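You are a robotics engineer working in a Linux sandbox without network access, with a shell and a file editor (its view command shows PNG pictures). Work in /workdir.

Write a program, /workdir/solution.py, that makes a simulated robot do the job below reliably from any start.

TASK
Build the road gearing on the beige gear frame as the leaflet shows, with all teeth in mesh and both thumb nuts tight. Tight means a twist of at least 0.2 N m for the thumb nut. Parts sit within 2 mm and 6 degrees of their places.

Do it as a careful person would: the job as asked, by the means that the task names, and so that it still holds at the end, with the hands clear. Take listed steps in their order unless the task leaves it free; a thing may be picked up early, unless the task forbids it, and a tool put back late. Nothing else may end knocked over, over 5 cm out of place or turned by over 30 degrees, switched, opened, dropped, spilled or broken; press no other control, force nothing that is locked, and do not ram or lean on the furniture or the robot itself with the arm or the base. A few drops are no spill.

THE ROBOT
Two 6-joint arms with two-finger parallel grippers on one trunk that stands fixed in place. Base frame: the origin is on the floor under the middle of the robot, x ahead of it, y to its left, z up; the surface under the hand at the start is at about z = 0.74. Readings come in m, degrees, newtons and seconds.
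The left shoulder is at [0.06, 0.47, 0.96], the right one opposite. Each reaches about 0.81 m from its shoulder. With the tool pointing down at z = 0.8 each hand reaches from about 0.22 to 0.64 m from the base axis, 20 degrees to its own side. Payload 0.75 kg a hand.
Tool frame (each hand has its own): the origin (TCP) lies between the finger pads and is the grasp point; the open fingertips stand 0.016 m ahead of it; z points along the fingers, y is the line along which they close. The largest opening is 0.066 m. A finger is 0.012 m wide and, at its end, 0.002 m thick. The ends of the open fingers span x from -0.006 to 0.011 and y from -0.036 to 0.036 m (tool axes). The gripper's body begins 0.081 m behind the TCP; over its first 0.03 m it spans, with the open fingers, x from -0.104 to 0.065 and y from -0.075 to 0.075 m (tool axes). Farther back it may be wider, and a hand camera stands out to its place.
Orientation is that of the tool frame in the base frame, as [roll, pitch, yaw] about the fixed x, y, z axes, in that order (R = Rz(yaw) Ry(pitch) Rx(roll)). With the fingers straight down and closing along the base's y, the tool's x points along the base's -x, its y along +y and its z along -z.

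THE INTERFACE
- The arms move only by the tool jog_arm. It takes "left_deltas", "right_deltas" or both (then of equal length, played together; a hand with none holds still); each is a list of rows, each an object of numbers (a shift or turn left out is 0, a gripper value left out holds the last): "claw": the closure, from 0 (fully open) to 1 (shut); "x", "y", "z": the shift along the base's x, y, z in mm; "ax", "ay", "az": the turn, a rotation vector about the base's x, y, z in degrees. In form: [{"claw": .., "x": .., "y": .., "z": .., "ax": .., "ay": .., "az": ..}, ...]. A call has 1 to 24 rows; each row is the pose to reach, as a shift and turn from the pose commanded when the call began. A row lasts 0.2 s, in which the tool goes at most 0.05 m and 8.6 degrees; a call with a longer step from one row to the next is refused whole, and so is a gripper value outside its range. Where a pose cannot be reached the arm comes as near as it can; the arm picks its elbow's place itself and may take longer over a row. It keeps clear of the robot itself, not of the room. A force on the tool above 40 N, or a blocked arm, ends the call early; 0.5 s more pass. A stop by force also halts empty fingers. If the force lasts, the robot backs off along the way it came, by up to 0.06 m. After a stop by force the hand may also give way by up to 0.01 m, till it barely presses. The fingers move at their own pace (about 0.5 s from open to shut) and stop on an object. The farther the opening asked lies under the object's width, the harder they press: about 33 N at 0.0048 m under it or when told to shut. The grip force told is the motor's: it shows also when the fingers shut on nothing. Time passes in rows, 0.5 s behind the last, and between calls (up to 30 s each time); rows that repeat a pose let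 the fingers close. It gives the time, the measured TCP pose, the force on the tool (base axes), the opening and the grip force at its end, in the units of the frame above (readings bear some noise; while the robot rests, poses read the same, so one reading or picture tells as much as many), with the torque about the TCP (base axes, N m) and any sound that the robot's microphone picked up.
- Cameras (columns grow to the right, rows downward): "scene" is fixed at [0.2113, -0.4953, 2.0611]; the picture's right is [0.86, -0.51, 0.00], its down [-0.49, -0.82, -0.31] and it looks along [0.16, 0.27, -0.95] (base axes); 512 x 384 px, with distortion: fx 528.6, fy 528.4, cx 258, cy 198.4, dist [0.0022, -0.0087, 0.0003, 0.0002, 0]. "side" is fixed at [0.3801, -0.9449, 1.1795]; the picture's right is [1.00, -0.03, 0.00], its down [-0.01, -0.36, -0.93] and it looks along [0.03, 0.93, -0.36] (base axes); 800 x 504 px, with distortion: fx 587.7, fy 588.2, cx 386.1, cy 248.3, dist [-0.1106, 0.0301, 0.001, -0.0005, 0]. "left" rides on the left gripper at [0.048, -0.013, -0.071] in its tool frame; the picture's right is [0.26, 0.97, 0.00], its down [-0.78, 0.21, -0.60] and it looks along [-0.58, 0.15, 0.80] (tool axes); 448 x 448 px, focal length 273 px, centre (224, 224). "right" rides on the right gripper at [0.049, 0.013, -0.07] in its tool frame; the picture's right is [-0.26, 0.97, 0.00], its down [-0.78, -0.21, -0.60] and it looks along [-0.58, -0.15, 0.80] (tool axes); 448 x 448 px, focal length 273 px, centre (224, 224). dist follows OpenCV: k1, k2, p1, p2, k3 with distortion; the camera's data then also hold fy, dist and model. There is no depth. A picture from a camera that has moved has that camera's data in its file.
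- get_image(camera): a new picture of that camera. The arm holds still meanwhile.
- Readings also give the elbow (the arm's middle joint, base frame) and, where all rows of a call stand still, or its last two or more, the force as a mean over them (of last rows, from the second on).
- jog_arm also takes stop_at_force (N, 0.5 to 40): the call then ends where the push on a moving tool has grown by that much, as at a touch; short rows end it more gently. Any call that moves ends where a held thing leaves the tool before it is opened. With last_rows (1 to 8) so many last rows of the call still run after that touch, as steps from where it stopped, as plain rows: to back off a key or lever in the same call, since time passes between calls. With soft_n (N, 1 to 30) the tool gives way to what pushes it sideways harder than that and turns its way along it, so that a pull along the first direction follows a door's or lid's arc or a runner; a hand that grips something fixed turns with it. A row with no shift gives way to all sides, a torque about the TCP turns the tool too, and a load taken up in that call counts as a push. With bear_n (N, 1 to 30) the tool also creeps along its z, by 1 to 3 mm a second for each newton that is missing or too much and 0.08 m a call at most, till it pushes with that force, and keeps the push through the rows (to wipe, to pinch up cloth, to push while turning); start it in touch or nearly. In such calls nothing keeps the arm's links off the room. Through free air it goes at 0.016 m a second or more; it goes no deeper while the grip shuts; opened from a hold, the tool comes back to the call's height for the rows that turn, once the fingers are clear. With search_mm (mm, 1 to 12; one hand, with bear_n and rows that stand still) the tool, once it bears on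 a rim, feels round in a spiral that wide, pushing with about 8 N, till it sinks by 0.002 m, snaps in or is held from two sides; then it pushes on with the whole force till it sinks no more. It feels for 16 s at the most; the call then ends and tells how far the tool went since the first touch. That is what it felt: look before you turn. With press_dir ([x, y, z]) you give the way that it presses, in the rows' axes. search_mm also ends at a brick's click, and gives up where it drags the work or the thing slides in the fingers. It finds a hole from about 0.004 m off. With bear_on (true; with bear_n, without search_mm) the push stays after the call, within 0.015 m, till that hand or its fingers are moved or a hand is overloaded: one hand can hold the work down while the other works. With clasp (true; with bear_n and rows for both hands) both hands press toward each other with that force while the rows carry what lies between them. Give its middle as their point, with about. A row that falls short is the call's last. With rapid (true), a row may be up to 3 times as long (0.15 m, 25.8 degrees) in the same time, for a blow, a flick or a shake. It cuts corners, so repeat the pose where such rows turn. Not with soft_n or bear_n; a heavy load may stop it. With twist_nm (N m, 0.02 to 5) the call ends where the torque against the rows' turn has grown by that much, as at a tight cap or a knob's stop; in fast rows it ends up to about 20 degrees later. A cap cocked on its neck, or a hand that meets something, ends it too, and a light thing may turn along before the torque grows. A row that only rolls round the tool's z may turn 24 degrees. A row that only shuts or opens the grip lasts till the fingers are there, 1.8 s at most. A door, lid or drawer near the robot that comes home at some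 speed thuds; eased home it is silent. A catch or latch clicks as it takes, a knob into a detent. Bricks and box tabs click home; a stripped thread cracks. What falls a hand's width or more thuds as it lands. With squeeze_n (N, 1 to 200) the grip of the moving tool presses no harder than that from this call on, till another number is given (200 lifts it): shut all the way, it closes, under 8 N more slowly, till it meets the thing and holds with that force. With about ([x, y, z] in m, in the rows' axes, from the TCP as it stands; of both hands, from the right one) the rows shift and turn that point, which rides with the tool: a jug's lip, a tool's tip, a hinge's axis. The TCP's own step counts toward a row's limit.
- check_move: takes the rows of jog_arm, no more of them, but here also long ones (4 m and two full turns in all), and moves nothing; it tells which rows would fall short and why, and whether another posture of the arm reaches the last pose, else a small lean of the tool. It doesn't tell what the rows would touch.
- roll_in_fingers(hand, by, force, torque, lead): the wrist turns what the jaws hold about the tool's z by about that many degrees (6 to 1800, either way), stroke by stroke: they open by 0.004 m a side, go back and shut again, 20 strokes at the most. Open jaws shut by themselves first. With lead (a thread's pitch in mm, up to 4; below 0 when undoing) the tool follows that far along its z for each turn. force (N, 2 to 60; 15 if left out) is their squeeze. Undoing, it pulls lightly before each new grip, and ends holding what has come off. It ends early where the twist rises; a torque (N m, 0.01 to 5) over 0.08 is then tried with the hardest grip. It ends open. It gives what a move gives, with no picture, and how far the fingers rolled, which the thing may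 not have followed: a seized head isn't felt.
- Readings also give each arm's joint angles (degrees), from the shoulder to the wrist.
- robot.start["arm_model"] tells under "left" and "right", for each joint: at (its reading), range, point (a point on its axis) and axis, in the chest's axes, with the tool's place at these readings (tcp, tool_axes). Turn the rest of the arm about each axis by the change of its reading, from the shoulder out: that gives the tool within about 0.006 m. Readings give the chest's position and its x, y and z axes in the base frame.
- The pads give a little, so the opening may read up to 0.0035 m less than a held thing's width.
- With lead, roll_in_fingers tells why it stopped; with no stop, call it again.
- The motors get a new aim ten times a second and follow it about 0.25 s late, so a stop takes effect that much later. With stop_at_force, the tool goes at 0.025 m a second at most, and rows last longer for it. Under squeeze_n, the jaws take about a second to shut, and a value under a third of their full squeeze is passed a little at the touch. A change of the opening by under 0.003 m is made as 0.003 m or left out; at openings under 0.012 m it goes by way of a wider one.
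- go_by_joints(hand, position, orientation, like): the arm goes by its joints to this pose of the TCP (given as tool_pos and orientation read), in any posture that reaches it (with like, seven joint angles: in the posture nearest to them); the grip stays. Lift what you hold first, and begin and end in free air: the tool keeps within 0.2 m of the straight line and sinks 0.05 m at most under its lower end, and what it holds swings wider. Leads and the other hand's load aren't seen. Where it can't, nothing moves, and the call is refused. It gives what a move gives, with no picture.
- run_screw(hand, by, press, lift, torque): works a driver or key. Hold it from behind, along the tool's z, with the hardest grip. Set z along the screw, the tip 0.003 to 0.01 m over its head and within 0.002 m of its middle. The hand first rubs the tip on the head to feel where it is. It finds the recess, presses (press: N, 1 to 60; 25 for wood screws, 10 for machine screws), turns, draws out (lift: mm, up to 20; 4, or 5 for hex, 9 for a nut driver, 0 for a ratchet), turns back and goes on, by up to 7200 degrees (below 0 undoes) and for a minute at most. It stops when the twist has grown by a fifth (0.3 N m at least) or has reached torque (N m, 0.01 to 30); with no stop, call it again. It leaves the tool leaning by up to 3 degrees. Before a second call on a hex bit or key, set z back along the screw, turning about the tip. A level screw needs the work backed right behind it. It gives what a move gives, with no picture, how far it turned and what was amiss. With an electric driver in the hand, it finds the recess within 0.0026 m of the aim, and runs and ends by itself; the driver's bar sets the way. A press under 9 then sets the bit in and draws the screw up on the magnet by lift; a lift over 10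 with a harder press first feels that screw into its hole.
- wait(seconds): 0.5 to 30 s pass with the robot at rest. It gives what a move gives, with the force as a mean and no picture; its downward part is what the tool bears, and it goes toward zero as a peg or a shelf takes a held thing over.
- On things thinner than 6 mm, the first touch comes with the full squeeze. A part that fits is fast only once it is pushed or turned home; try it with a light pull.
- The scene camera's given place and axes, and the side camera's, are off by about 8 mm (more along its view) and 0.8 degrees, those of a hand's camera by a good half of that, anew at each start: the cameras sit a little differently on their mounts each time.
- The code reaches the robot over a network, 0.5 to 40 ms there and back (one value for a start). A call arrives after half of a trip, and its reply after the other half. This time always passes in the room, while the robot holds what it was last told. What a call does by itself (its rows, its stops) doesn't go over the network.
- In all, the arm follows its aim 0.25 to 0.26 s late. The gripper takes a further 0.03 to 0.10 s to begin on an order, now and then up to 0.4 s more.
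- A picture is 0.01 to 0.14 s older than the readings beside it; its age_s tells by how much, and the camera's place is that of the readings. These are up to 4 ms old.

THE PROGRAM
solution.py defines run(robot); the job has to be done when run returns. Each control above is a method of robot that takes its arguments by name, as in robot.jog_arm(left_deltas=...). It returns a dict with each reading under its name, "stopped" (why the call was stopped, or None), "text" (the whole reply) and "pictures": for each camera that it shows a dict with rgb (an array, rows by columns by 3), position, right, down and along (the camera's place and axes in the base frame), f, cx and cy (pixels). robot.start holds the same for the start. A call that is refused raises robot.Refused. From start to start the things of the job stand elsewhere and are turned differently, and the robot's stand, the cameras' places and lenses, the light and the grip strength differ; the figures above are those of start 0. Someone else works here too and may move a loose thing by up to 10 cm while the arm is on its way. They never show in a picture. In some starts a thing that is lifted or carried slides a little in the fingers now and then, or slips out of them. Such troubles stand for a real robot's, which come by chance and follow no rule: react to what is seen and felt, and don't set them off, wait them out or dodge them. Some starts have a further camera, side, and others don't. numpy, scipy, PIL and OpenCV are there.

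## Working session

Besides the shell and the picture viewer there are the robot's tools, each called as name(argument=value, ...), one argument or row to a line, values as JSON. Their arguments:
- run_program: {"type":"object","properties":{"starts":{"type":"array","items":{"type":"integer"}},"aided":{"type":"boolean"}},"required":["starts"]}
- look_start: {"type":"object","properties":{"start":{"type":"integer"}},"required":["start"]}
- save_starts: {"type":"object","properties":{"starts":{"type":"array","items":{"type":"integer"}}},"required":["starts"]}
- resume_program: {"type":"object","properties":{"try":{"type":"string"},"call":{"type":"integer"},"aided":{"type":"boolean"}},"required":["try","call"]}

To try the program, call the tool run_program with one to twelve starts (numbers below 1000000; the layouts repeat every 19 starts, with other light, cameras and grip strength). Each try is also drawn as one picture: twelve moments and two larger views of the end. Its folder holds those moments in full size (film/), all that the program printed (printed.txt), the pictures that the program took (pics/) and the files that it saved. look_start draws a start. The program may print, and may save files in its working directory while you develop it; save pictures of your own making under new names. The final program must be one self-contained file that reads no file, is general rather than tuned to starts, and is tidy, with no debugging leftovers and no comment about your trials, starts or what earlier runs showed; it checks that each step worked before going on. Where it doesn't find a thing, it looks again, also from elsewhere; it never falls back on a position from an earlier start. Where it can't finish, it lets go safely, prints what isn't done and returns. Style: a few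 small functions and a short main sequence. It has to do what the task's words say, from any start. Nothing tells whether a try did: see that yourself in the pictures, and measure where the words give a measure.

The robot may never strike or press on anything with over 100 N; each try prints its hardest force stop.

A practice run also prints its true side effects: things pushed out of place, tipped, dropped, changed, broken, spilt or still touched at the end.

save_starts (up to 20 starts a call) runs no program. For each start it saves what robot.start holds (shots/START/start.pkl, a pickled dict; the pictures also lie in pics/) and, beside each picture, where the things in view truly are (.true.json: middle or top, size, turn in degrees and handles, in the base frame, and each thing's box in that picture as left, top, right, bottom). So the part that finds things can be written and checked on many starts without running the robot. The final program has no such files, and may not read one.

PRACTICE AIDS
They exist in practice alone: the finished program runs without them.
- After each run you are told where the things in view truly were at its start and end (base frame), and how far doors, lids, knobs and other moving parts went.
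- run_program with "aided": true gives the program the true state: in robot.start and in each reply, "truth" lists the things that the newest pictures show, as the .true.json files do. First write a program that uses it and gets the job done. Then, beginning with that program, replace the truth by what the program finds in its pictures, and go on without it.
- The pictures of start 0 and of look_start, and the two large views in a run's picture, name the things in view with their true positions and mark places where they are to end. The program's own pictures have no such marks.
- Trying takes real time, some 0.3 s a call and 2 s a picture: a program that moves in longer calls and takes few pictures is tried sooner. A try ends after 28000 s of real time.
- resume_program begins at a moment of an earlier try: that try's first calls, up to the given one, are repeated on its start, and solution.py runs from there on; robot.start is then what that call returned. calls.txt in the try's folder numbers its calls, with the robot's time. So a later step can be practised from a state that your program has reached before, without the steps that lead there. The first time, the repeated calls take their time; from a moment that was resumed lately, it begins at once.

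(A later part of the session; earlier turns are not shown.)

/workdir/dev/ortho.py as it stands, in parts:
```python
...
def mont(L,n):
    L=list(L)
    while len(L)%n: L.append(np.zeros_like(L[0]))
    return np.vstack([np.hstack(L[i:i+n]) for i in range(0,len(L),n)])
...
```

View /workdir/v/a.png

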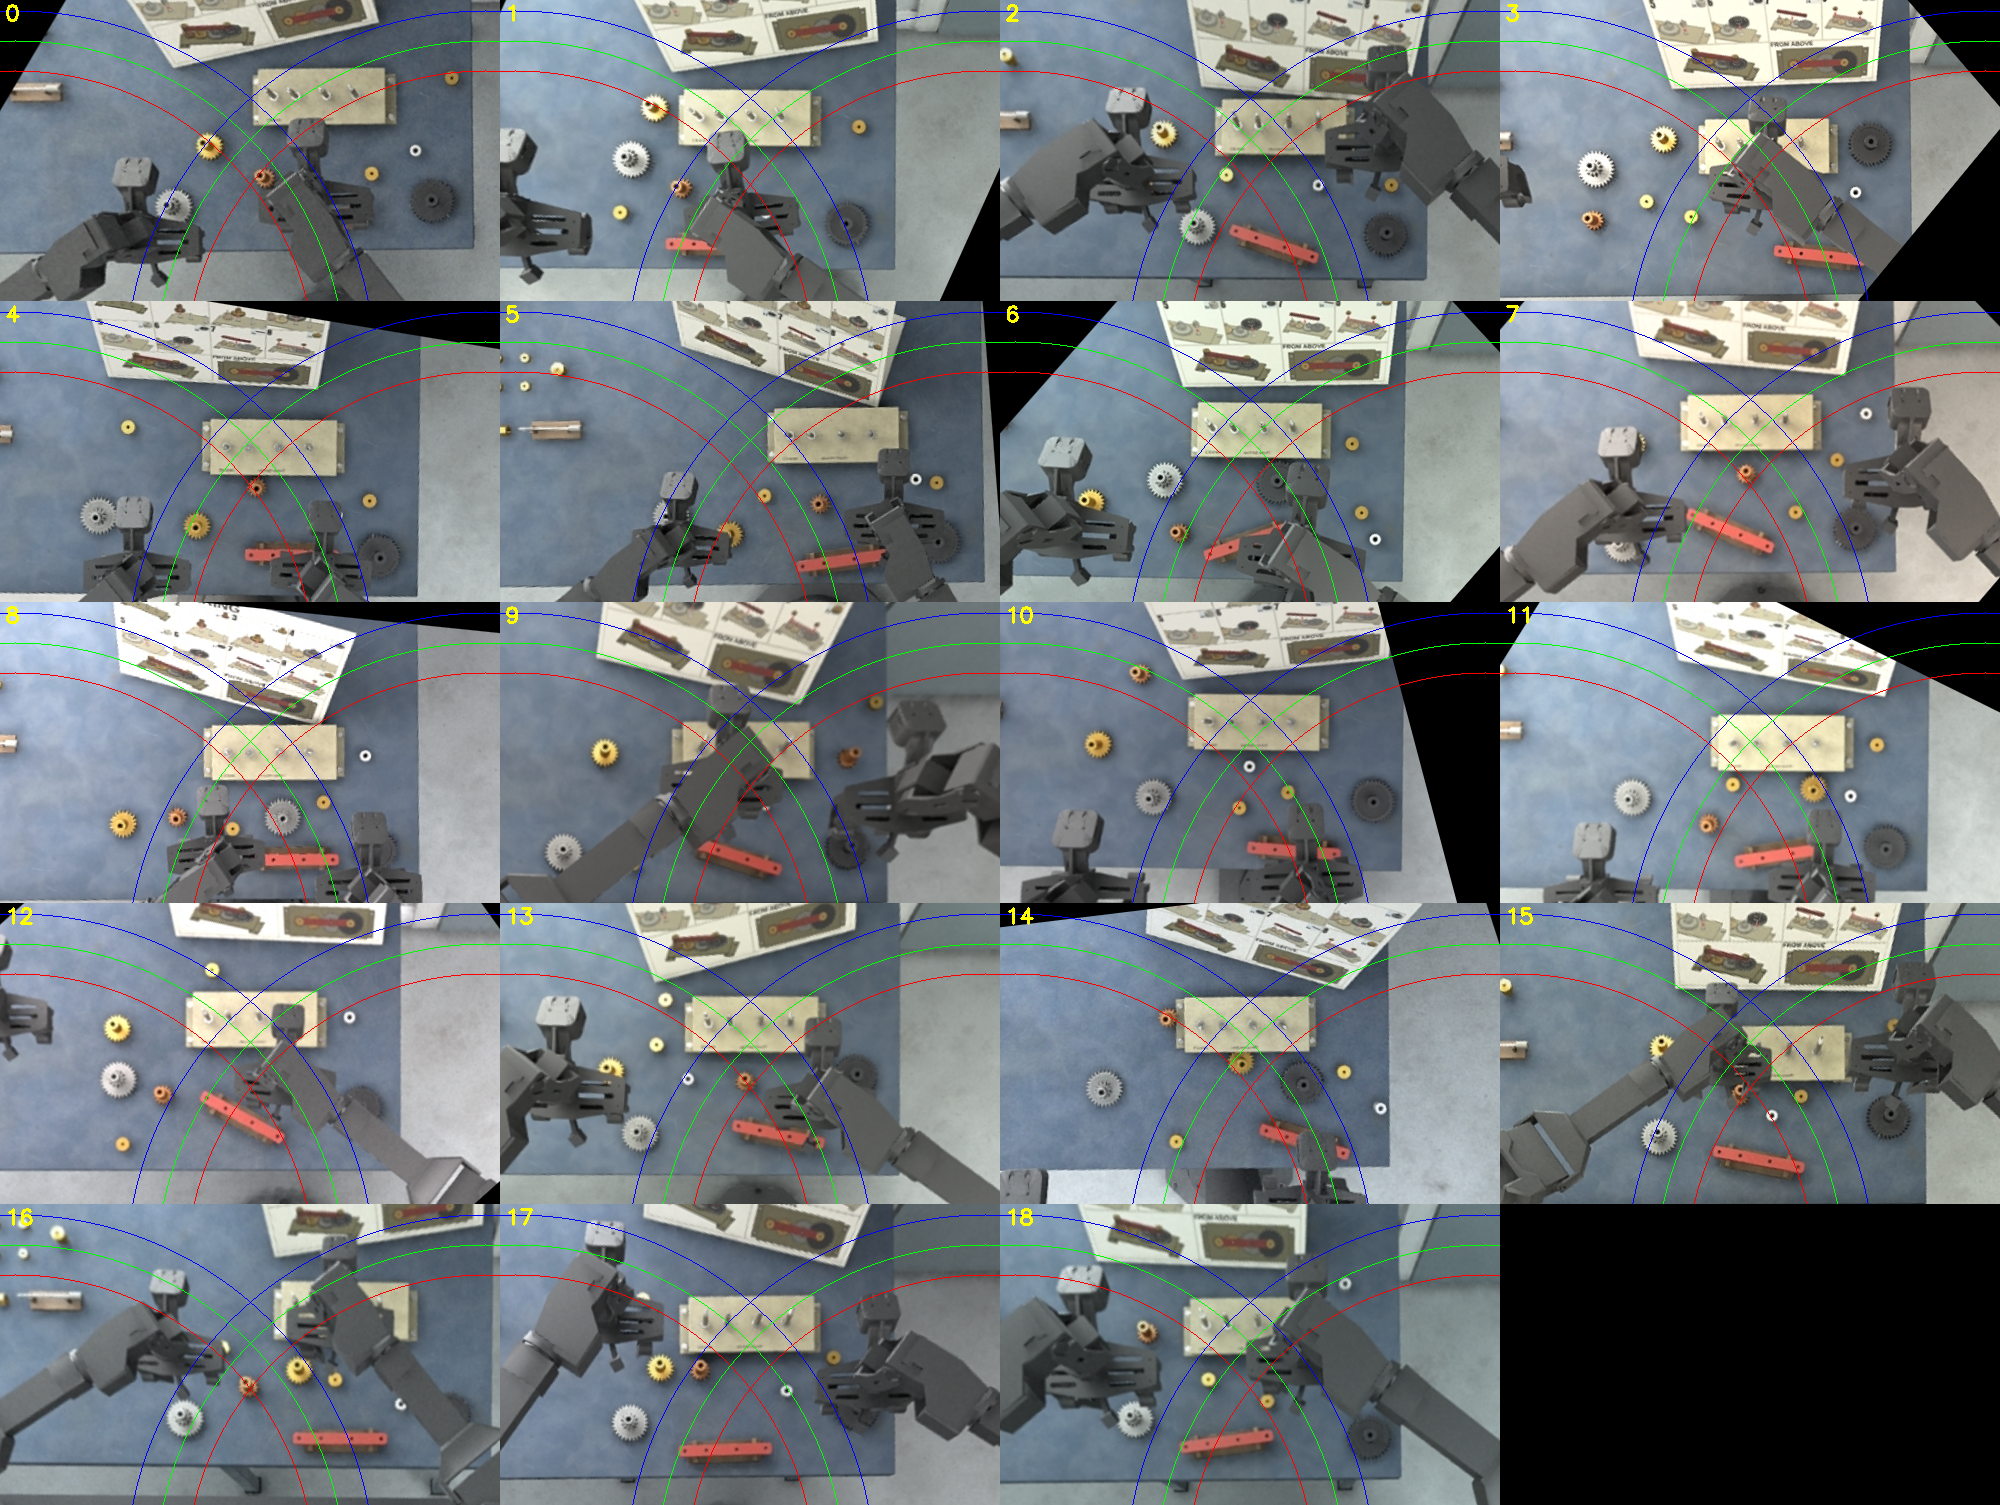

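```bash
cd /workdir; cat > dev/kin.py <<'EOF'
import numpy as np, pickle, cv2, time
from scipy.spatial.transform import Rotation as Rot
DOWN = np.diag([-1.0, 1.0, -1.0])
def rz(d): return Rot.from_euler('z', d, degrees=True).as_matrix()
def ry(d): return Rot.from_euler('y', d, degrees=True).as_matrix()
def rx(d): return Rot.from_euler('x', d, degrees=True).as_matrix()
def rv(w): return Rot.from_rotvec(w).as_matrix()
def lg(R): return Rot.from_matrix(R).as_rotvec()
def lean(az, tilt, roll=0): return rz(az) @ ry(-tilt) @ DOWN @ rz(roll)
class Chain:
    def __init__(s, start, side):
        m = start['arm_model'][side]; k = [0,1,3,4,5,6]
        s.q0 = np.radians(np.array(m['at'])[k]); s.lim = np.radians(np.array(m['range'])[k])
        s.pt = np.array(m['point'])[k] + [0,0,0.96]; ax = np.array(m['axis'])[k]; s.ax = ax/np.linalg.norm(ax,axis=1)[:,None]
        s.p0 = np.array(m['tcp']) + [0,0,0.96]; s.R0 = Rot.from_matrix(np.array(m['tool_axes']).T).as_matrix()
    def fk(s, q, jac=False):
        R = np.eye(3); t = np.zeros(3); A=[]; P=[]
        for i in range(6):
            A.append(R@s.ax[i]); P.append(R@s.pt[i]+t)
            Ri = rv(s.ax[i]*(q[i]-s.q0[i])); t = t + R@(s.pt[i]-Ri@s.pt[i]); R = R@Ri
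        p = R@s.p0+t; R = R@s.R0
        if not jac: return p, R
        A=np.array(A); P=np.array(P)
        return p, R, np.vstack([np.cross(A, p-P).T, A.T])
    def ik(s, p, R, q):
        q = q.copy()
        for _ in range(50):
            p1,R1,J = s.fk(q,True); e = np.r_[p-p1, lg(R@R1.T)]
            if np.linalg.norm(e)<1e-7: break
            d = np.linalg.solve(J.T@J+1e-6*np.eye(6), J.T@e); q += d*min(1,0.3/np.abs(d).max())
        return q
LOG = []
class Arm:
    def __init__(s, robot, side):
        s.robot, s.side, s.r = robot, side, robot.start
        s.ch = Chain(robot.start, side)
        s.cp, s.cR = s.p, s.R
    @property
    def p(s): return np.array(s.r[s.side + '_tool_pos'])
    @property
    def R(s): return Rot.from_euler('xyz', s.r[s.side + '_orientation'], degrees=True).as_matrix()
    @property
    def q(s): return np.radians(np.array(s.r[s.side + '_joint angles'])[[0,1,3,4,5,6]])
    def jog(s, rows, **kw):
        s.r = s.robot.jog_arm(**{s.side + '_deltas': rows}, **kw)
        return s.r
    def cmd(s, p, R, step=30, astep=7, hold=0, claw=None, **kw):
        while True:
            d = (np.array(p)-s.cp)*1000; w = np.degrees(lg(R@s.cR.T))
            n = int(max(1, np.ceil(np.linalg.norm(d)/step), np.ceil(np.linalg.norm(w)/astep)))
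            m = min(n, 24-hold); rows = []
            for i in list(range(1, m+1)) + [m]*hold:
                row = dict(zip(('x','y','z','ax','ay','az'), map(float, np.r_[d, w]*i/n)))
                if claw is not None: row['claw'] = claw
                rows.append(row)
            s.jog(rows, **kw)
            s.cp = s.cp + d*m/n/1000; s.cR = rv(np.radians(w)*m/n)@s.cR
            LOG.append(dict(kind='move', side=s.side, cp=s.cp, cR=s.cR, r={k:v for k,v in s.r.items() if k!='pictures'}))
            if s.r['stopped']: print('STOP', s.r['stopped'])
            if m==n or s.r['stopped']: return s.r
    def to(s, p, R, it=1, **kw):
        s.cmd(p, R, **kw)
        for _ in range(it-1):
            s.cmd(s.cp + p - s.p, R@s.R.T@s.cR, **kw)
def snap(robot, cam, tag, arm=None):
    r = robot.get_image(camera=cam)
    LOG.append(dict(kind='pic', tag=tag, cam=cam, r=r, cp=None if arm is None else arm.cp, cR=None if arm is None else arm.cR))
    return r
def save(robot):
    pickle.dump((robot.start, LOG), open('log.pkl', 'wb'))
EOF
cat dev/kin.py > solution.py; cat >> solution.py <<'EOF'
def run(robot):
    t0=time.time()
    R = Arm(robot, 'right'); L = Arm(robot, 'left')
    L.to([0.3, 0.40, 1.05], lean(-20,0))
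    R.to([0.3, -0.40, 1.05], lean(20,0))
    r=snap(robot,'scene','scene'); print(r['text']); print(r.keys())
    F=np.array([0.505,-0.04,0.76])
    # frame from many places
    views=[((-.06,0,.16),0,0),((-.05,-.07,.12),20,0),((-.06,-.06,.10),45,15),((-.06,-.04,.10),45,30),((-.09,0,.08),20,30),((-.09,0.04,.08),60,30),((-.05,-.09,.09),0,20),((-.02,-.09,.10),70,20),((-.08,0,.09),0,10)]
    for i,(d,az,t) in enumerate(views):
        R.to(F+d, lean(az,t), it=2); snap(robot,'right',f'frame{i}',R)
    # deadband
    R.to(F+[-.03,0,.12], lean(45,30), it=2)
    p0=R.cp.copy(); R0=R.cR
    for ax in range(3):
        for k in [1,2,3,4,6,8,7,6,5,4,3,2,1,0,-1,-2,-4,-6,-8,-6,-4,-2,0]:
            R.cmd(p0+np.eye(3)[ax]*k*1e-3, R0)
            print(ax,k,((R.p-R.cp)*1000).round(1), np.degrees(lg(R.R@R.cR.T)).round(1), np.degrees(R.q-R.ch.ik(R.cp,R.cR,R.q)).round(2), R.r['right_contact_force'], R.r['right_torque'])
    print(time.time()-t0)
    # leaflet
    for i,(p,az,t) in enumerate([((0.58,0.0,0.93),20,35),((0.60,-0.08,0.88),0,35),((0.58,0.05,0.87),30,35)]):
        R.to(p, lean(az,t), it=2); snap(robot,'right',f'leaf{i}',R)
    R.to([0.3, -0.30, 1.0], lean(20,0))
    for i,(d,az,t) in enumerate(views):
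        d=np.array(d)*[1,-1,1]+[0,0.04,0]
        L.to(F+d, lean(-az,t), it=2); snap(robot,'left',f'frame{i}',L)
    save(robot)
EOF
```

```text
(no output)
```

run_program(
  starts=[4],
  aided=true,
)

```text
start 4: the program ran to its end; ended at 120 s after 138 calls; force stops 0; side effects: none; picture: runs/003_start4/film.png
truly, at the start (base frame, m): crank pinion middle [0.425, -0.017, 0.759], turned 91.0 degrees; idler gear middle [0.347, 0.102, 0.759], turned 176.0 degrees; double gear middle [0.365, 0.298, 0.759], turned -175.0 degrees; shaft spacer middle [0.372, -0.178, 0.747], turned 156.0 degrees; final wheel middle [0.289, -0.264, 0.752], turned 80.0 degrees; bridge bar middle [0.292, -0.088, 0.762], turned -90.0 degrees; thumb nut middle [0.543, 0.241, 0.747], turned -71.0 degrees; thumb nut middle [0.401, -0.243, 0.747], turned 180.0 degrees; bar rest middle [0.292, -0.088, 0.749], turned -90.0 degrees
truly, at the end (base frame, m): crank pinion middle [0.425, -0.017, 0.759], turned 91.0 degrees; idler gear middle [0.347, 0.102, 0.759], turned 176.0 degrees; double gear middle [0.365, 0.298, 0.759], turned -175.0 degrees; shaft spacer middle [0.372, -0.178, 0.747], turned 156.0 degrees; final wheel middle [0.289, -0.264, 0.752], turned 80.0 degrees; bridge bar middle [0.292, -0.088, 0.762], turned -90.0 degrees; thumb nut middle [0.543, 0.241, 0.747], turned -71.0 degrees; thumb nut middle [0.401, -0.243, 0.747], turned 180.0 degrees; bar rest middle [0.292, -0.088, 0.749], turned -90.0 degrees; leaflet middle [0.73, 0.069, 0.873], turned -93.0 degrees
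 [-0.73  0.32  0.9   2.2   0.18 -2.43] [0.1, -0.8, -0.5] [0.02, 0.0, 0.06]
2 3 [ -2.1  -6.3 -10.7] [-0.7  1.7  0.6] [-0.73  0.4   0.97  2.19  0.23 -2.42] [-2.0, -2.1, -0.3] [0.03, -0.07, 0.02]
2 4 [ -2.3  -6.4 -11.7] [-0.7  1.7  0.6] [-0.73  0.47  1.05  2.08  0.18 -2.4 ] [-1.6, -0.7, -1.4] [0.04, -0.02, 0.02]
2 6 [ -2.3  -6.4 -12.7] [-0.8  1.8  0.6] [-0.73  0.62  0.9   2.06  0.29 -2.38] [-1.2, -2.6, -1.3] [0.03, -0.03, 0.01]
2 8 [ -3.1  -5.9 -14.7] [-0.9  1.9  0.6] [-0.53  0.77  0.95  2.04  0.29 -2.16] [-0.8, -1.8, -0.6] [0.03, -0.06, 0.02]
2 7 [ -3.   -5.8 -13.4] [-0.9  1.9  0.6] [-0.53  0.59  0.87  2.05  0.44 -2.17] [-0.7, -0.9, -1.6] [0.01, -0.02, 0.06]
2 6 [ -3.   -5.6 -12.2] [-0.9  1.8  0.6] [-0.53  0.52  0.8   2.06  0.59 -2.18] [0.0, -1.3, -0.5] [0.02, -0.02, 0.06]
2 5 [ -3.1  -5.7 -10.9] [-0.9  1.8  0.6] [-0.53  0.45  0.72  1.97  0.64 -2.19] [-1.2, -1.8, -0.5] [-0.07, 0.05, 0.03]
2 4 [-2.9 -5.3 -9.6] [-0.8  1.8  0.6] [-0.53  0.37  0.55  1.98  0.78 -2.2 ] [-2.1, -2.5, -1.3] [-0.06, 0.06, -0.01]
2 3 [-1.8 -4.4 -7.7] [-0.5  1.5  0.6] [-0.53  0.3   0.47  1.99  0.53 -2.22] [-0.9, -1.5, 0.5] [-0.06, 0.05, 0.03]
2 2 [-1.6 -4.1 -6.5] [-0.4  1.4  0.6] [-0.53  0.22  0.4   2.    0.58 -2.23] [-1.1, -0.3, 0.2] [-0.07, 0.03, 0.0]
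2 1 [-1.5 -3.9 -5.3] [-0.4  1.3  0.6] [-0.53  0.15  0.33  2.    0.73 -2.24] [-1.0, -1.1, 0.7] [-0.06, 0.05, 0.0]
2 0 [-1.3 -3.4 -4.1] [-0.3  1.3  0.6] [-0.53  0.07  0.26  2.01  0.67 -2.25] [0.1, -0.1, 0.7] [-0.03, 0.05, 0.03]
2 -1 [-1.1 -3.1 -2.9] [-0.2  1.2  0.6] [-0.53 -0.01  0.19  2.02  0.72 -2.26] [1.0, -0.1, 0.4] [-0.07, 0.04, 0.03]
2 -2 [-1.  -2.9 -1.8] [-0.1  1.1  0.6] [-0.53 -0.08  0.12  2.03  0.76 -2.27] [-0.8, -0.6, 1.3] [-0.03, 0.04, 0.01]
2 -4 [-0.4 -2.2  0.7] [0.1 0.8 0.6] [-0.53 -0.24 -0.02  2.05  0.66 -2.29] [0.7, 0.8, 1.2] [-0.04, 0.04, 0.0]
2 -6 [ 0.  -1.8  0.8] [0.1 0.8 0.6] [-0.53 -0.1  -0.15  2.07  0.65 -2.32] [0.2, 0.1, 1.4] [-0.05, 0.01, 0.03]
2 -8 [-0.2 -1.6  2. ] [0.3 0.7 0.6] [-0.53 -0.25  0.02  2.19  0.54 -2.34] [1.3, 0.8, 1.1] [-0.04, 0.04, 0.02]
2 -6 [-0.5 -1.9 -0.4] [0.2 0.8 0.6] [-0.53 -0.1   0.15  2.07  0.35 -2.32] [0.5, -0.3, 1.0] [0.02, -0.02, 0.01]
2 -4 [-1.  -2.6 -3.2] [-0.   1.   0.6] [-0.53  0.06  0.28  2.05  0.36 -2.29] [0.5, 0.4, 0.3] [0.02, -0.05, 0.01]
2 -2 [-1.8 -3.3 -5.7] [-0.3  1.3  0.6] [-0.53  0.22  0.42  2.03  0.46 -2.27] [-1.2, -1.4, -1.7] [0.03, -0.09, 0.0]
2 0 [-2.3 -3.8 -8.1] [-0.5  1.5  0.6] [-0.53  0.37  0.56  2.01  0.47 -2.25] [-2.1, -2.1, -0.5] [0.02, -0.06, -0.01]
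44.34080982208252
```

```bash
cd /workdir; ls runs; cut -c1-200 runs/*_start4/printed.txt
```

```text
002_start0
003_start4
taken
dict_keys(['stopped', 'text', 'taken', 'truth', 'pictures'])
0 1 [ -4.5  -1.  -13.2] [-0.8  1.8  1. ] [-0.14  1.04  0.29  2.13  0.47 -2.31] [1.9, 2.3, -1.2] [-0.03, 0.04, 0.01]
0 2 [ -5.5  -1.1 -13.2] [-0.9  1.8  1. ] [-0.06  0.91  0.53  2.05  0.48 -2.17] [-0.5, 1.2, 0.0] [0.04, -0.06, 0.02]
0 3 [ -6.   -1.6 -12.9] [-0.8  1.8  0.9] [-0.08  0.78  0.66  1.97  0.38 -2.04] [-0.3, -1.0, 0.2] [-0.02, -0.08, -0.03]
0 4 [ -6.7  -1.3 -12.3] [-0.8  1.8  0.9] [ 0.01  0.64  0.8   1.9   0.38 -1.9 ] [-2.3, -1.3, -1.6] [0.05, -0.03, 0.0]
0 6 [-6.8 -0.7 -9.7] [-0.5  1.6  0.7] [ 0.07  0.38  0.77  1.84  0.37 -1.63] [-2.3, -3.5, 0.4] [0.03, -0.04, -0.02]
0 8 [-6.1 -1.1 -6.9] [-0.3  1.5  0.7] [-0.06  0.11  0.75  1.89  0.47 -1.56] [-2.9, -2.2, -1.0] [0.05, -0.04, -0.01]
0 7 [-4.7 -1.3 -6.7] [-0.3  1.5  0.7] [-0.15  0.24  0.51  1.96  0.57 -1.9 ] [-1.9, -0.2, -0.6] [0.01, 0.03, -0.04]
0 6 [-3.4 -0.9 -6.4] [-0.2  1.4  0.7] [-0.23  0.38  0.27  2.14  0.47 -2.03] [2.6, 3.1, 0.6] [-0.06, 0.04, -0.02]
0 5 [-2.5 -1.  -6.5] [-0.2  1.4  0.7] [-0.31  0.51  0.03  2.22  0.57 -2.16] [2.0, 2.8, 0.2] [-0.02, 0.09, -0.01]
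0 4 [-1.5 -1.1 -6.5] [-0.2  1.4  0.7] [-0.39  0.64 -0.2   2.3   0.68 -2.3 ] [3.8, 2.6, 0.6] [-0.01, 0.05, -0.02]
0 3 [-1.2 -2.5 -8.7] [-0.4  1.5  0.7] [-0.48  0.68 -0.04  2.17  0.58 -2.44] [3.2, 3.6, 0.3] [-0.03, 0.06, -0.01]
0 2 [-0.2 -2.7 -8.7] [-0.4  1.4  0.7] [-0.56  0.81 -0.17  2.15  0.68 -2.47] [2.8, 3.0, -0.5] [-0.05, 0.03, 0.02]
0 1 [ 0.4 -3.1 -9.3] [-0.5  1.5  0.6] [-0.64  0.94 -0.31  2.23  0.67 -2.51] [2.7, 3.1, 0.5] [-0.05, 0.06, 0.03]
0 0 [ 0.8 -2.7 -9.9] [-0.6  1.6  0.6] [-0.63  1.07 -0.44  2.11  0.77 -2.35] [2.4, 4.0, -0.7] [-0.05, 0.0, 0.03]
0 -1 [  0.1  -3.9 -12.7] [-0.8  1.8  0.6] [-0.71  1.2  -0.17  2.19  0.67 -2.49] [3.5, 3.5, -1.2] [-0.09, 0.05, 0.02]
0 -2 [  1.   -4.  -12.8] [-0.8  1.8  0.6] [-0.79  1.33 -0.4   2.28  0.77 -2.63] [4.9, 4.2, -0.7] [-0.03, 0.07, 0.01]
0 -4 [  0.5  -3.8 -13.5] [-0.8  1.8  0.6] [-0.76  1.39 -0.26  2.24  0.66 -2.61] [4.9, 4.0, -0.7] [-0.03, 0.04, 0.05]
0 -6 [  0.2  -3.6 -13.1] [-0.8  1.8  0.6] [-0.73  1.24 -0.21  2.21  0.65 -2.5 ] [4.5, 4.1, -1.3] [-0.06, 0.05, 0.0]
0 -8 [  0.6  -3.6 -13. ] [-0.8  1.8  0.6] [-0.7   1.3  -0.26  2.28  0.73 -2.58] [4.0, 3.3, -0.8] [-0.07, 0.06, 0.03]
0 -6 [ -1.5  -3.6 -13.1] [-0.8  1.8  0.6] [-0.53  1.04  0.19  2.11  0.45 -2.3 ] [3.0, 2.2, -1.5] [-0.01, -0.04, 0.01]
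0 -4 [ -3.6  -3.5 -13. ] [-0.8  1.8  0.6] [-0.36  0.79  0.64  1.94  0.26 -2.01] [1.1, 0.9, -1.4] [0.04, -0.03, -0.02]
0 -2 [ -5.9  -3.6 -12.4] [-0.8  1.9  0.5] [-0.19  0.53  0.9   1.88  0.37 -1.73] [-1.5, -1.0, -1.2] [0.03, -0.05, -0.01]
0 0 [ -7.5  -3.3 -11.8] [-0.7  1.9  0.7] [-0.03  0.27  1.26  1.91  0.27 -1.75] [-0.4, -1.6, -0.9] [0.02, -0.05, -0.03]
1 1 [ -7.   -4.  -10.8] [-0.7  1.9  0.7] [-0.21  0.13  1.3   1.98  0.26 -1.87] [-2.4, -1.3, -0.9] [0.04, -0.04, -0.05]
1 2 [-5.6 -3.4 -8. ] [-0.4  1.6  0.7] [-0.29 -0.    1.15  2.04  0.25 -1.98] [-3.3, -3.6, -0.7] [0.07, -0.04, -0.02]
1 3 [-5.  -4.1 -6.8] [-0.4  1.6  0.7] [-0.36 -0.14  1.09  2.1   0.34 -2.1 ] [-2.8, -2.8, -0.3] [0.05, 0.0, -0.02]
1 4 [-4.8 -5.  -6.4] [-0.4  1.5  0.7] [-0.44 -0.28  1.24  2.07  0.23 -2.21] [-2.9, -3.4, -0.5] [0.09, -0.04, 0.02]
1 6 [-2.7 -5.1 -3.2] [-0.2  1.2  0.7] [-0.6  -0.36  1.04  2.09  0.3  -2.34] [-4.1, -4.3, 0.0] [0.05, -0.03, 0.04]
1 8 [-1.2 -5.9 -4.3] [-0.2  1.2  0.6] [-0.66 -0.24  1.04  2.11  0.17 -2.46] [-3.4, -3.9, -0.5] [0.05, -0.09, 0.04]
1 7 [-1.3 -4.8 -4.4] [-0.2  1.2  0.6] [-0.58 -0.1   0.79  2.05  0.29 -2.35] [-2.0, -2.4, -0.4] [0.09, -0.02, 0.01]
1 6 [-1.3 -3.8 -4.3] [-0.2  1.2  0.6] [-0.5   0.04  0.54  1.99  0.4  -2.24] [-1.2, -2.4, 0.1] [0.01, -0.04, 0.04]
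1 5 [-1.2 -2.6 -4.3] [-0.1  1.1  0.6] [-0.42  0.18  0.29  1.93  0.52 -2.12] [0.8, 0.0, 0.5] [-0.12, 0.02, 0.01]
1 4 [-1.3 -1.6 -4.4] [-0.2  1.3  0.6] [-0.34  0.32  0.04  1.97  0.63 -2.01] [1.5, 1.3, 0.1] [-0.07, -0.02, -0.03]
1 3 [-1.9 -0.7 -4.8] [-0.2  1.3  0.5] [-0.26  0.46 -0.11  1.9   0.64 -1.9 ] [1.6, 3.0, 0.6] [-0.07, 0.05, -0.03]
1 2 [-1.9  0.2 -4.9] [-0.2  1.3  0.5] [-0.19  0.6  -0.35  1.84  0.75 -1.78] [2.7, 2.1, -0.5] [-0.08, 0.05, -0.03]
1 1 [-2.5  1.  -6.1] [-0.2  1.4  0.6] [-0.11  0.73 -0.4   1.88  0.66 -1.77] [1.8, 3.4, 0.6] [-0.07, 0.07, -0.02]
1 0 [-2.6  2.  -6.2] [-0.2  1.4  0.7] [-0.03  0.87 -0.54  1.91  0.77 -1.75] [1.9, 2.4, 0.5] [-0.02, 0.0, -0.01]
1 -1 [-3.2  1.7 -8.2] [-0.3  1.5  0.7] [-0.05  1.01 -0.48  1.95  0.78 -1.73] [2.3, 3.4, 0.5] [-0.04, 0.04, -0.05]
1 -2 [-3.   1.1 -9.6] [-0.4  1.7  0.7] [-0.07  1.04 -0.52  1.98  0.89 -1.81] [2.8, 4.7, -0.6] [-0.06, 0.04, -0.03]
1 -4 [ -3.4   0.7 -11.9] [-0.6  1.8  0.7] [-0.1   1.31 -0.6   1.95  0.91 -1.77] [3.7, 4.2, -1.0] [-0.03, 0.05, -0.04]
1 -6 [ -3.2   0.9 -12.7] [-0.7  1.9  0.7] [-0.14  1.38 -0.58  2.02  0.92 -1.83] [4.1, 5.3, -1.2] [-0.07, 0.06, -0.02]
1 -8 [ -4.6   0.7 -13.3] [-0.7  1.9  0.7] [ 0.02  1.25 -0.15  1.98  0.73 -1.79] [4.5, 4.6, -0.8] [-0.04, 0.05, -0.02]
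1 -6 [ -4.1  -2.1 -13.3] [-0.7  1.9  0.7] [-0.24  0.98  0.32  2.12  0.42 -2.13] [-1.4, 0.0, -1.6] [0.03, -0.02, 0.02]
1 -4 [ -4.   -4.2 -13.2] [-0.7  1.8  0.7] [-0.4   0.71  0.8   2.15  0.31 -2.37] [-1.2, -0.6, -1.3] [0.03, -0.04, 0.02]
1 -2 [-2.3 -4.7 -9.2] [-0.6  1.6  0.6] [-0.57  0.44  0.68  2.18  0.39 -2.41] [-2.3, -2.9, -0.9] [0.02, -0.03, 0.03]
1 0 [-1.7 -6.5 -7.9] [-0.6  1.6  0.6] [-0.73  0.17  0.86  2.21  0.37 -2.55] [-2.1, -2.4, -1.0] [0.06, -0.02, 0.02]
2 1 [-1.7 -6.2 -8.4] [-0.5  1.5  0.6] [-0.73  0.25  0.83  2.2   0.33 -2.44] [0.1, -2.5, -0.8] [0.04, -0.06, 0.04]
2 2 [-1.8 -6.2 -9.4] [-0.5  1.5  0.6] [-0.73  0.32  0.9   2.2   0.18 -2.43] [0.1, -0.8, -0.5] [0.02, 0.0, 0.06]
2 3 [ -2.1  -6.3 -10.7] [-0.7  1.7  0.6] [-0.73  0.4   0.97  2.19  0.23 -2.42] [-2.0, -2.1, -0.3] [0.03, -0.07, 0.02]
2 4 [ -2.3  -6.4 -11.7] [-0.7  1.7  0.6] [-0.73  0.47  1.05  2.08  0.18 -2.4 ] [-1.6, -0.7, -1.4] [0.04, -0.02, 0.02]
2 6 [ -2.3  -6.4 -12.7] [-0.8  1.8  0.6] [-0.73  0.62  0.9   2.06  0.29 -2.38] [-1.2, -2.6, -1.3] [0.03, -0.03, 0.01]
2 8 [ -3.1  -5.9 -14.7] [-0.9  1.9  0.6] [-0.53  0.77  0.95  2.04  0.29 -2.16] [-0.8, -1.8, -0.6] [0.03, -0.06, 0.02]
2 7 [ -3.   -5.8 -13.4] [-0.9  1.9  0.6] [-0.53  0.59  0.87  2.05  0.44 -2.17] [-0.7, -0.9, -1.6] [0.01, -0.02, 0.06]
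2 6 [ -3.   -5.6 -12.2] [-0.9  1.8  0.6] [-0.53  0.52  0.8   2.06  0.59 -2.18] [0.0, -1.3, -0.5] [0.02, -0.02, 0.06]
2 5 [ -3.1  -5.7 -10.9] [-0.9  1.8  0.6] [-0.53  0.45  0.72  1.97  0.64 -2.19] [-1.2, -1.8, -0.5] [-0.07, 0.05, 0.03]
2 4 [-2.9 -5.3 -9.6] [-0.8  1.8  0.6] [-0.53  0.37  0.55  1.98  0.78 -2.2 ] [-2.1, -2.5, -1.3] [-0.06, 0.06, -0.01]
2 3 [-1.8 -4.4 -7.7] [-0.5  1.5  0.6] [-0.53  0.3   0.47  1.99  0.53 -2.22] [-0.9, -1.5, 0.5] [-0.06, 0.05, 0.03]
2 2 [-1.6 -4.1 -6.5] [-0.4  1.4  0.6] [-0.53  0.22  0.4   2.    0.58 -2.23] [-1.1, -0.3, 0.2] [-0.07, 0.03, 0.0]
2 1 [-1.5 -3.9 -5.3] [-0.4  1.3  0.6] [-0.53  0.15  0.33  2.    0.73 -2.24] [-1.0, -1.1, 0.7] [-0.06, 0.05, 0.0]
2 0 [-1.3 -3.4 -4.1] [-0.3  1.3  0.6] [-0.53  0.07  0.26  2.01  0.67 -2.25] [0.1, -0.1, 0.7] [-0.03, 0.05, 0.03]
2 -1 [-1.1 -3.1 -2.9] [-0.2  1.2  0.6] [-0.53 -0.01  0.19  2.02  0.72 -2.26] [1.0, -0.1, 0.4] [-0.07, 0.04, 0.03]
2 -2 [-1.  -2.9 -1.8] [-0.1  1.1  0.6] [-0.53 -0.08  0.12  2.03  0.76 -2.27] [-0.8, -0.6, 1.3] [-0.03, 0.04, 0.01]
2 -4 [-0.4 -2.2  0.7] [0.1 0.8 0.6] [-0.53 -0.24 -0.02  2.05  0.66 -2.29] [0.7, 0.8, 1.2] [-0.04, 0.04, 0.0]
2 -6 [ 0.  -1.8  0.8] [0.1 0.8 0.6] [-0.53 -0.1  -0.15  2.07  0.65 -2.32] [0.2, 0.1, 1.4] [-0.05, 0.01, 0.03]
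2 -8 [-0.2 -1.6  2. ] [0.3 0.7 0.6] [-0.53 -0.25  0.02  2.19  0.54 -2.34] [1.3, 0.8, 1.1] [-0.04, 0.04, 0.02]
2 -6 [-0.5 -1.9 -0.4] [0.2 0.8 0.6] [-0.53 -0.1   0.15  2.07  0.35 -2.32] [0.5, -0.3, 1.0] [0.02, -0.02, 0.01]
2 -4 [-1.  -2.6 -3.2] [-0.   1.   0.6] [-0.53  0.06  0.28  2.05  0.36 -2.29] [0.5, 0.4, 0.3] [0.02, -0.05, 0.01]
2 -2 [-1.8 -3.3 -5.7] [-0.3  1.3  0.6] [-0.53  0.22  0.42  2.03  0.46 -2.27] [-1.2, -1.4, -1.7] [0.03, -0.09, 0.0]
2 0 [-2.3 -3.8 -8.1] [-0.5  1.5  0.6] [-0.53  0.37  0.56  2.01  0.47 -2.25] [-2.1, -2.1, -0.5] [0.02, -0.06, -0.01]
44.34080982208252
```

```bash
cd /workdir; cat > dev/show.py <<'EOF'
import sys,pickle,cv2,numpy as np
sys.path.insert(0,'dev')
from ortho import mont
run=sys.argv[1]; sc=float(sys.argv[2]); n=int(sys.argv[3]); sel=sys.argv[4:]
st,L=pickle.load(open(f'runs/{run}/log.pkl','rb'))
P=[e for e in L if e['kind']=='pic']
out=[]
idx=[]
for s in sel:
    if '-' in s: a,b=s.split('-'); idx+=range(int(a),int(b)+1)
    else: idx.append(int(s))
for i in idx:
    e=P[i]; im=e['r']['pictures'][e['cam']]['rgb']
    if e['cam'] in('left','right'): im=im[::-1,::-1]
    im=cv2.resize(im,None,fx=sc,fy=sc,interpolation=cv2.INTER_CUBIC)
    cv2.putText(im,f"{i} {e['tag']}",(5,20),0,0.6,(255,0,255),2)
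    out.append(im)
cv2.imwrite('v/a.png',mont(out,n)[...,::-1])
EOF
python3 dev/show.py 003_start4 1.4 3 1-9; cp v/a.png v/b.png;  python3 dev/show.py 003_start4 2 2 10-11
```

```text
(no output)
```

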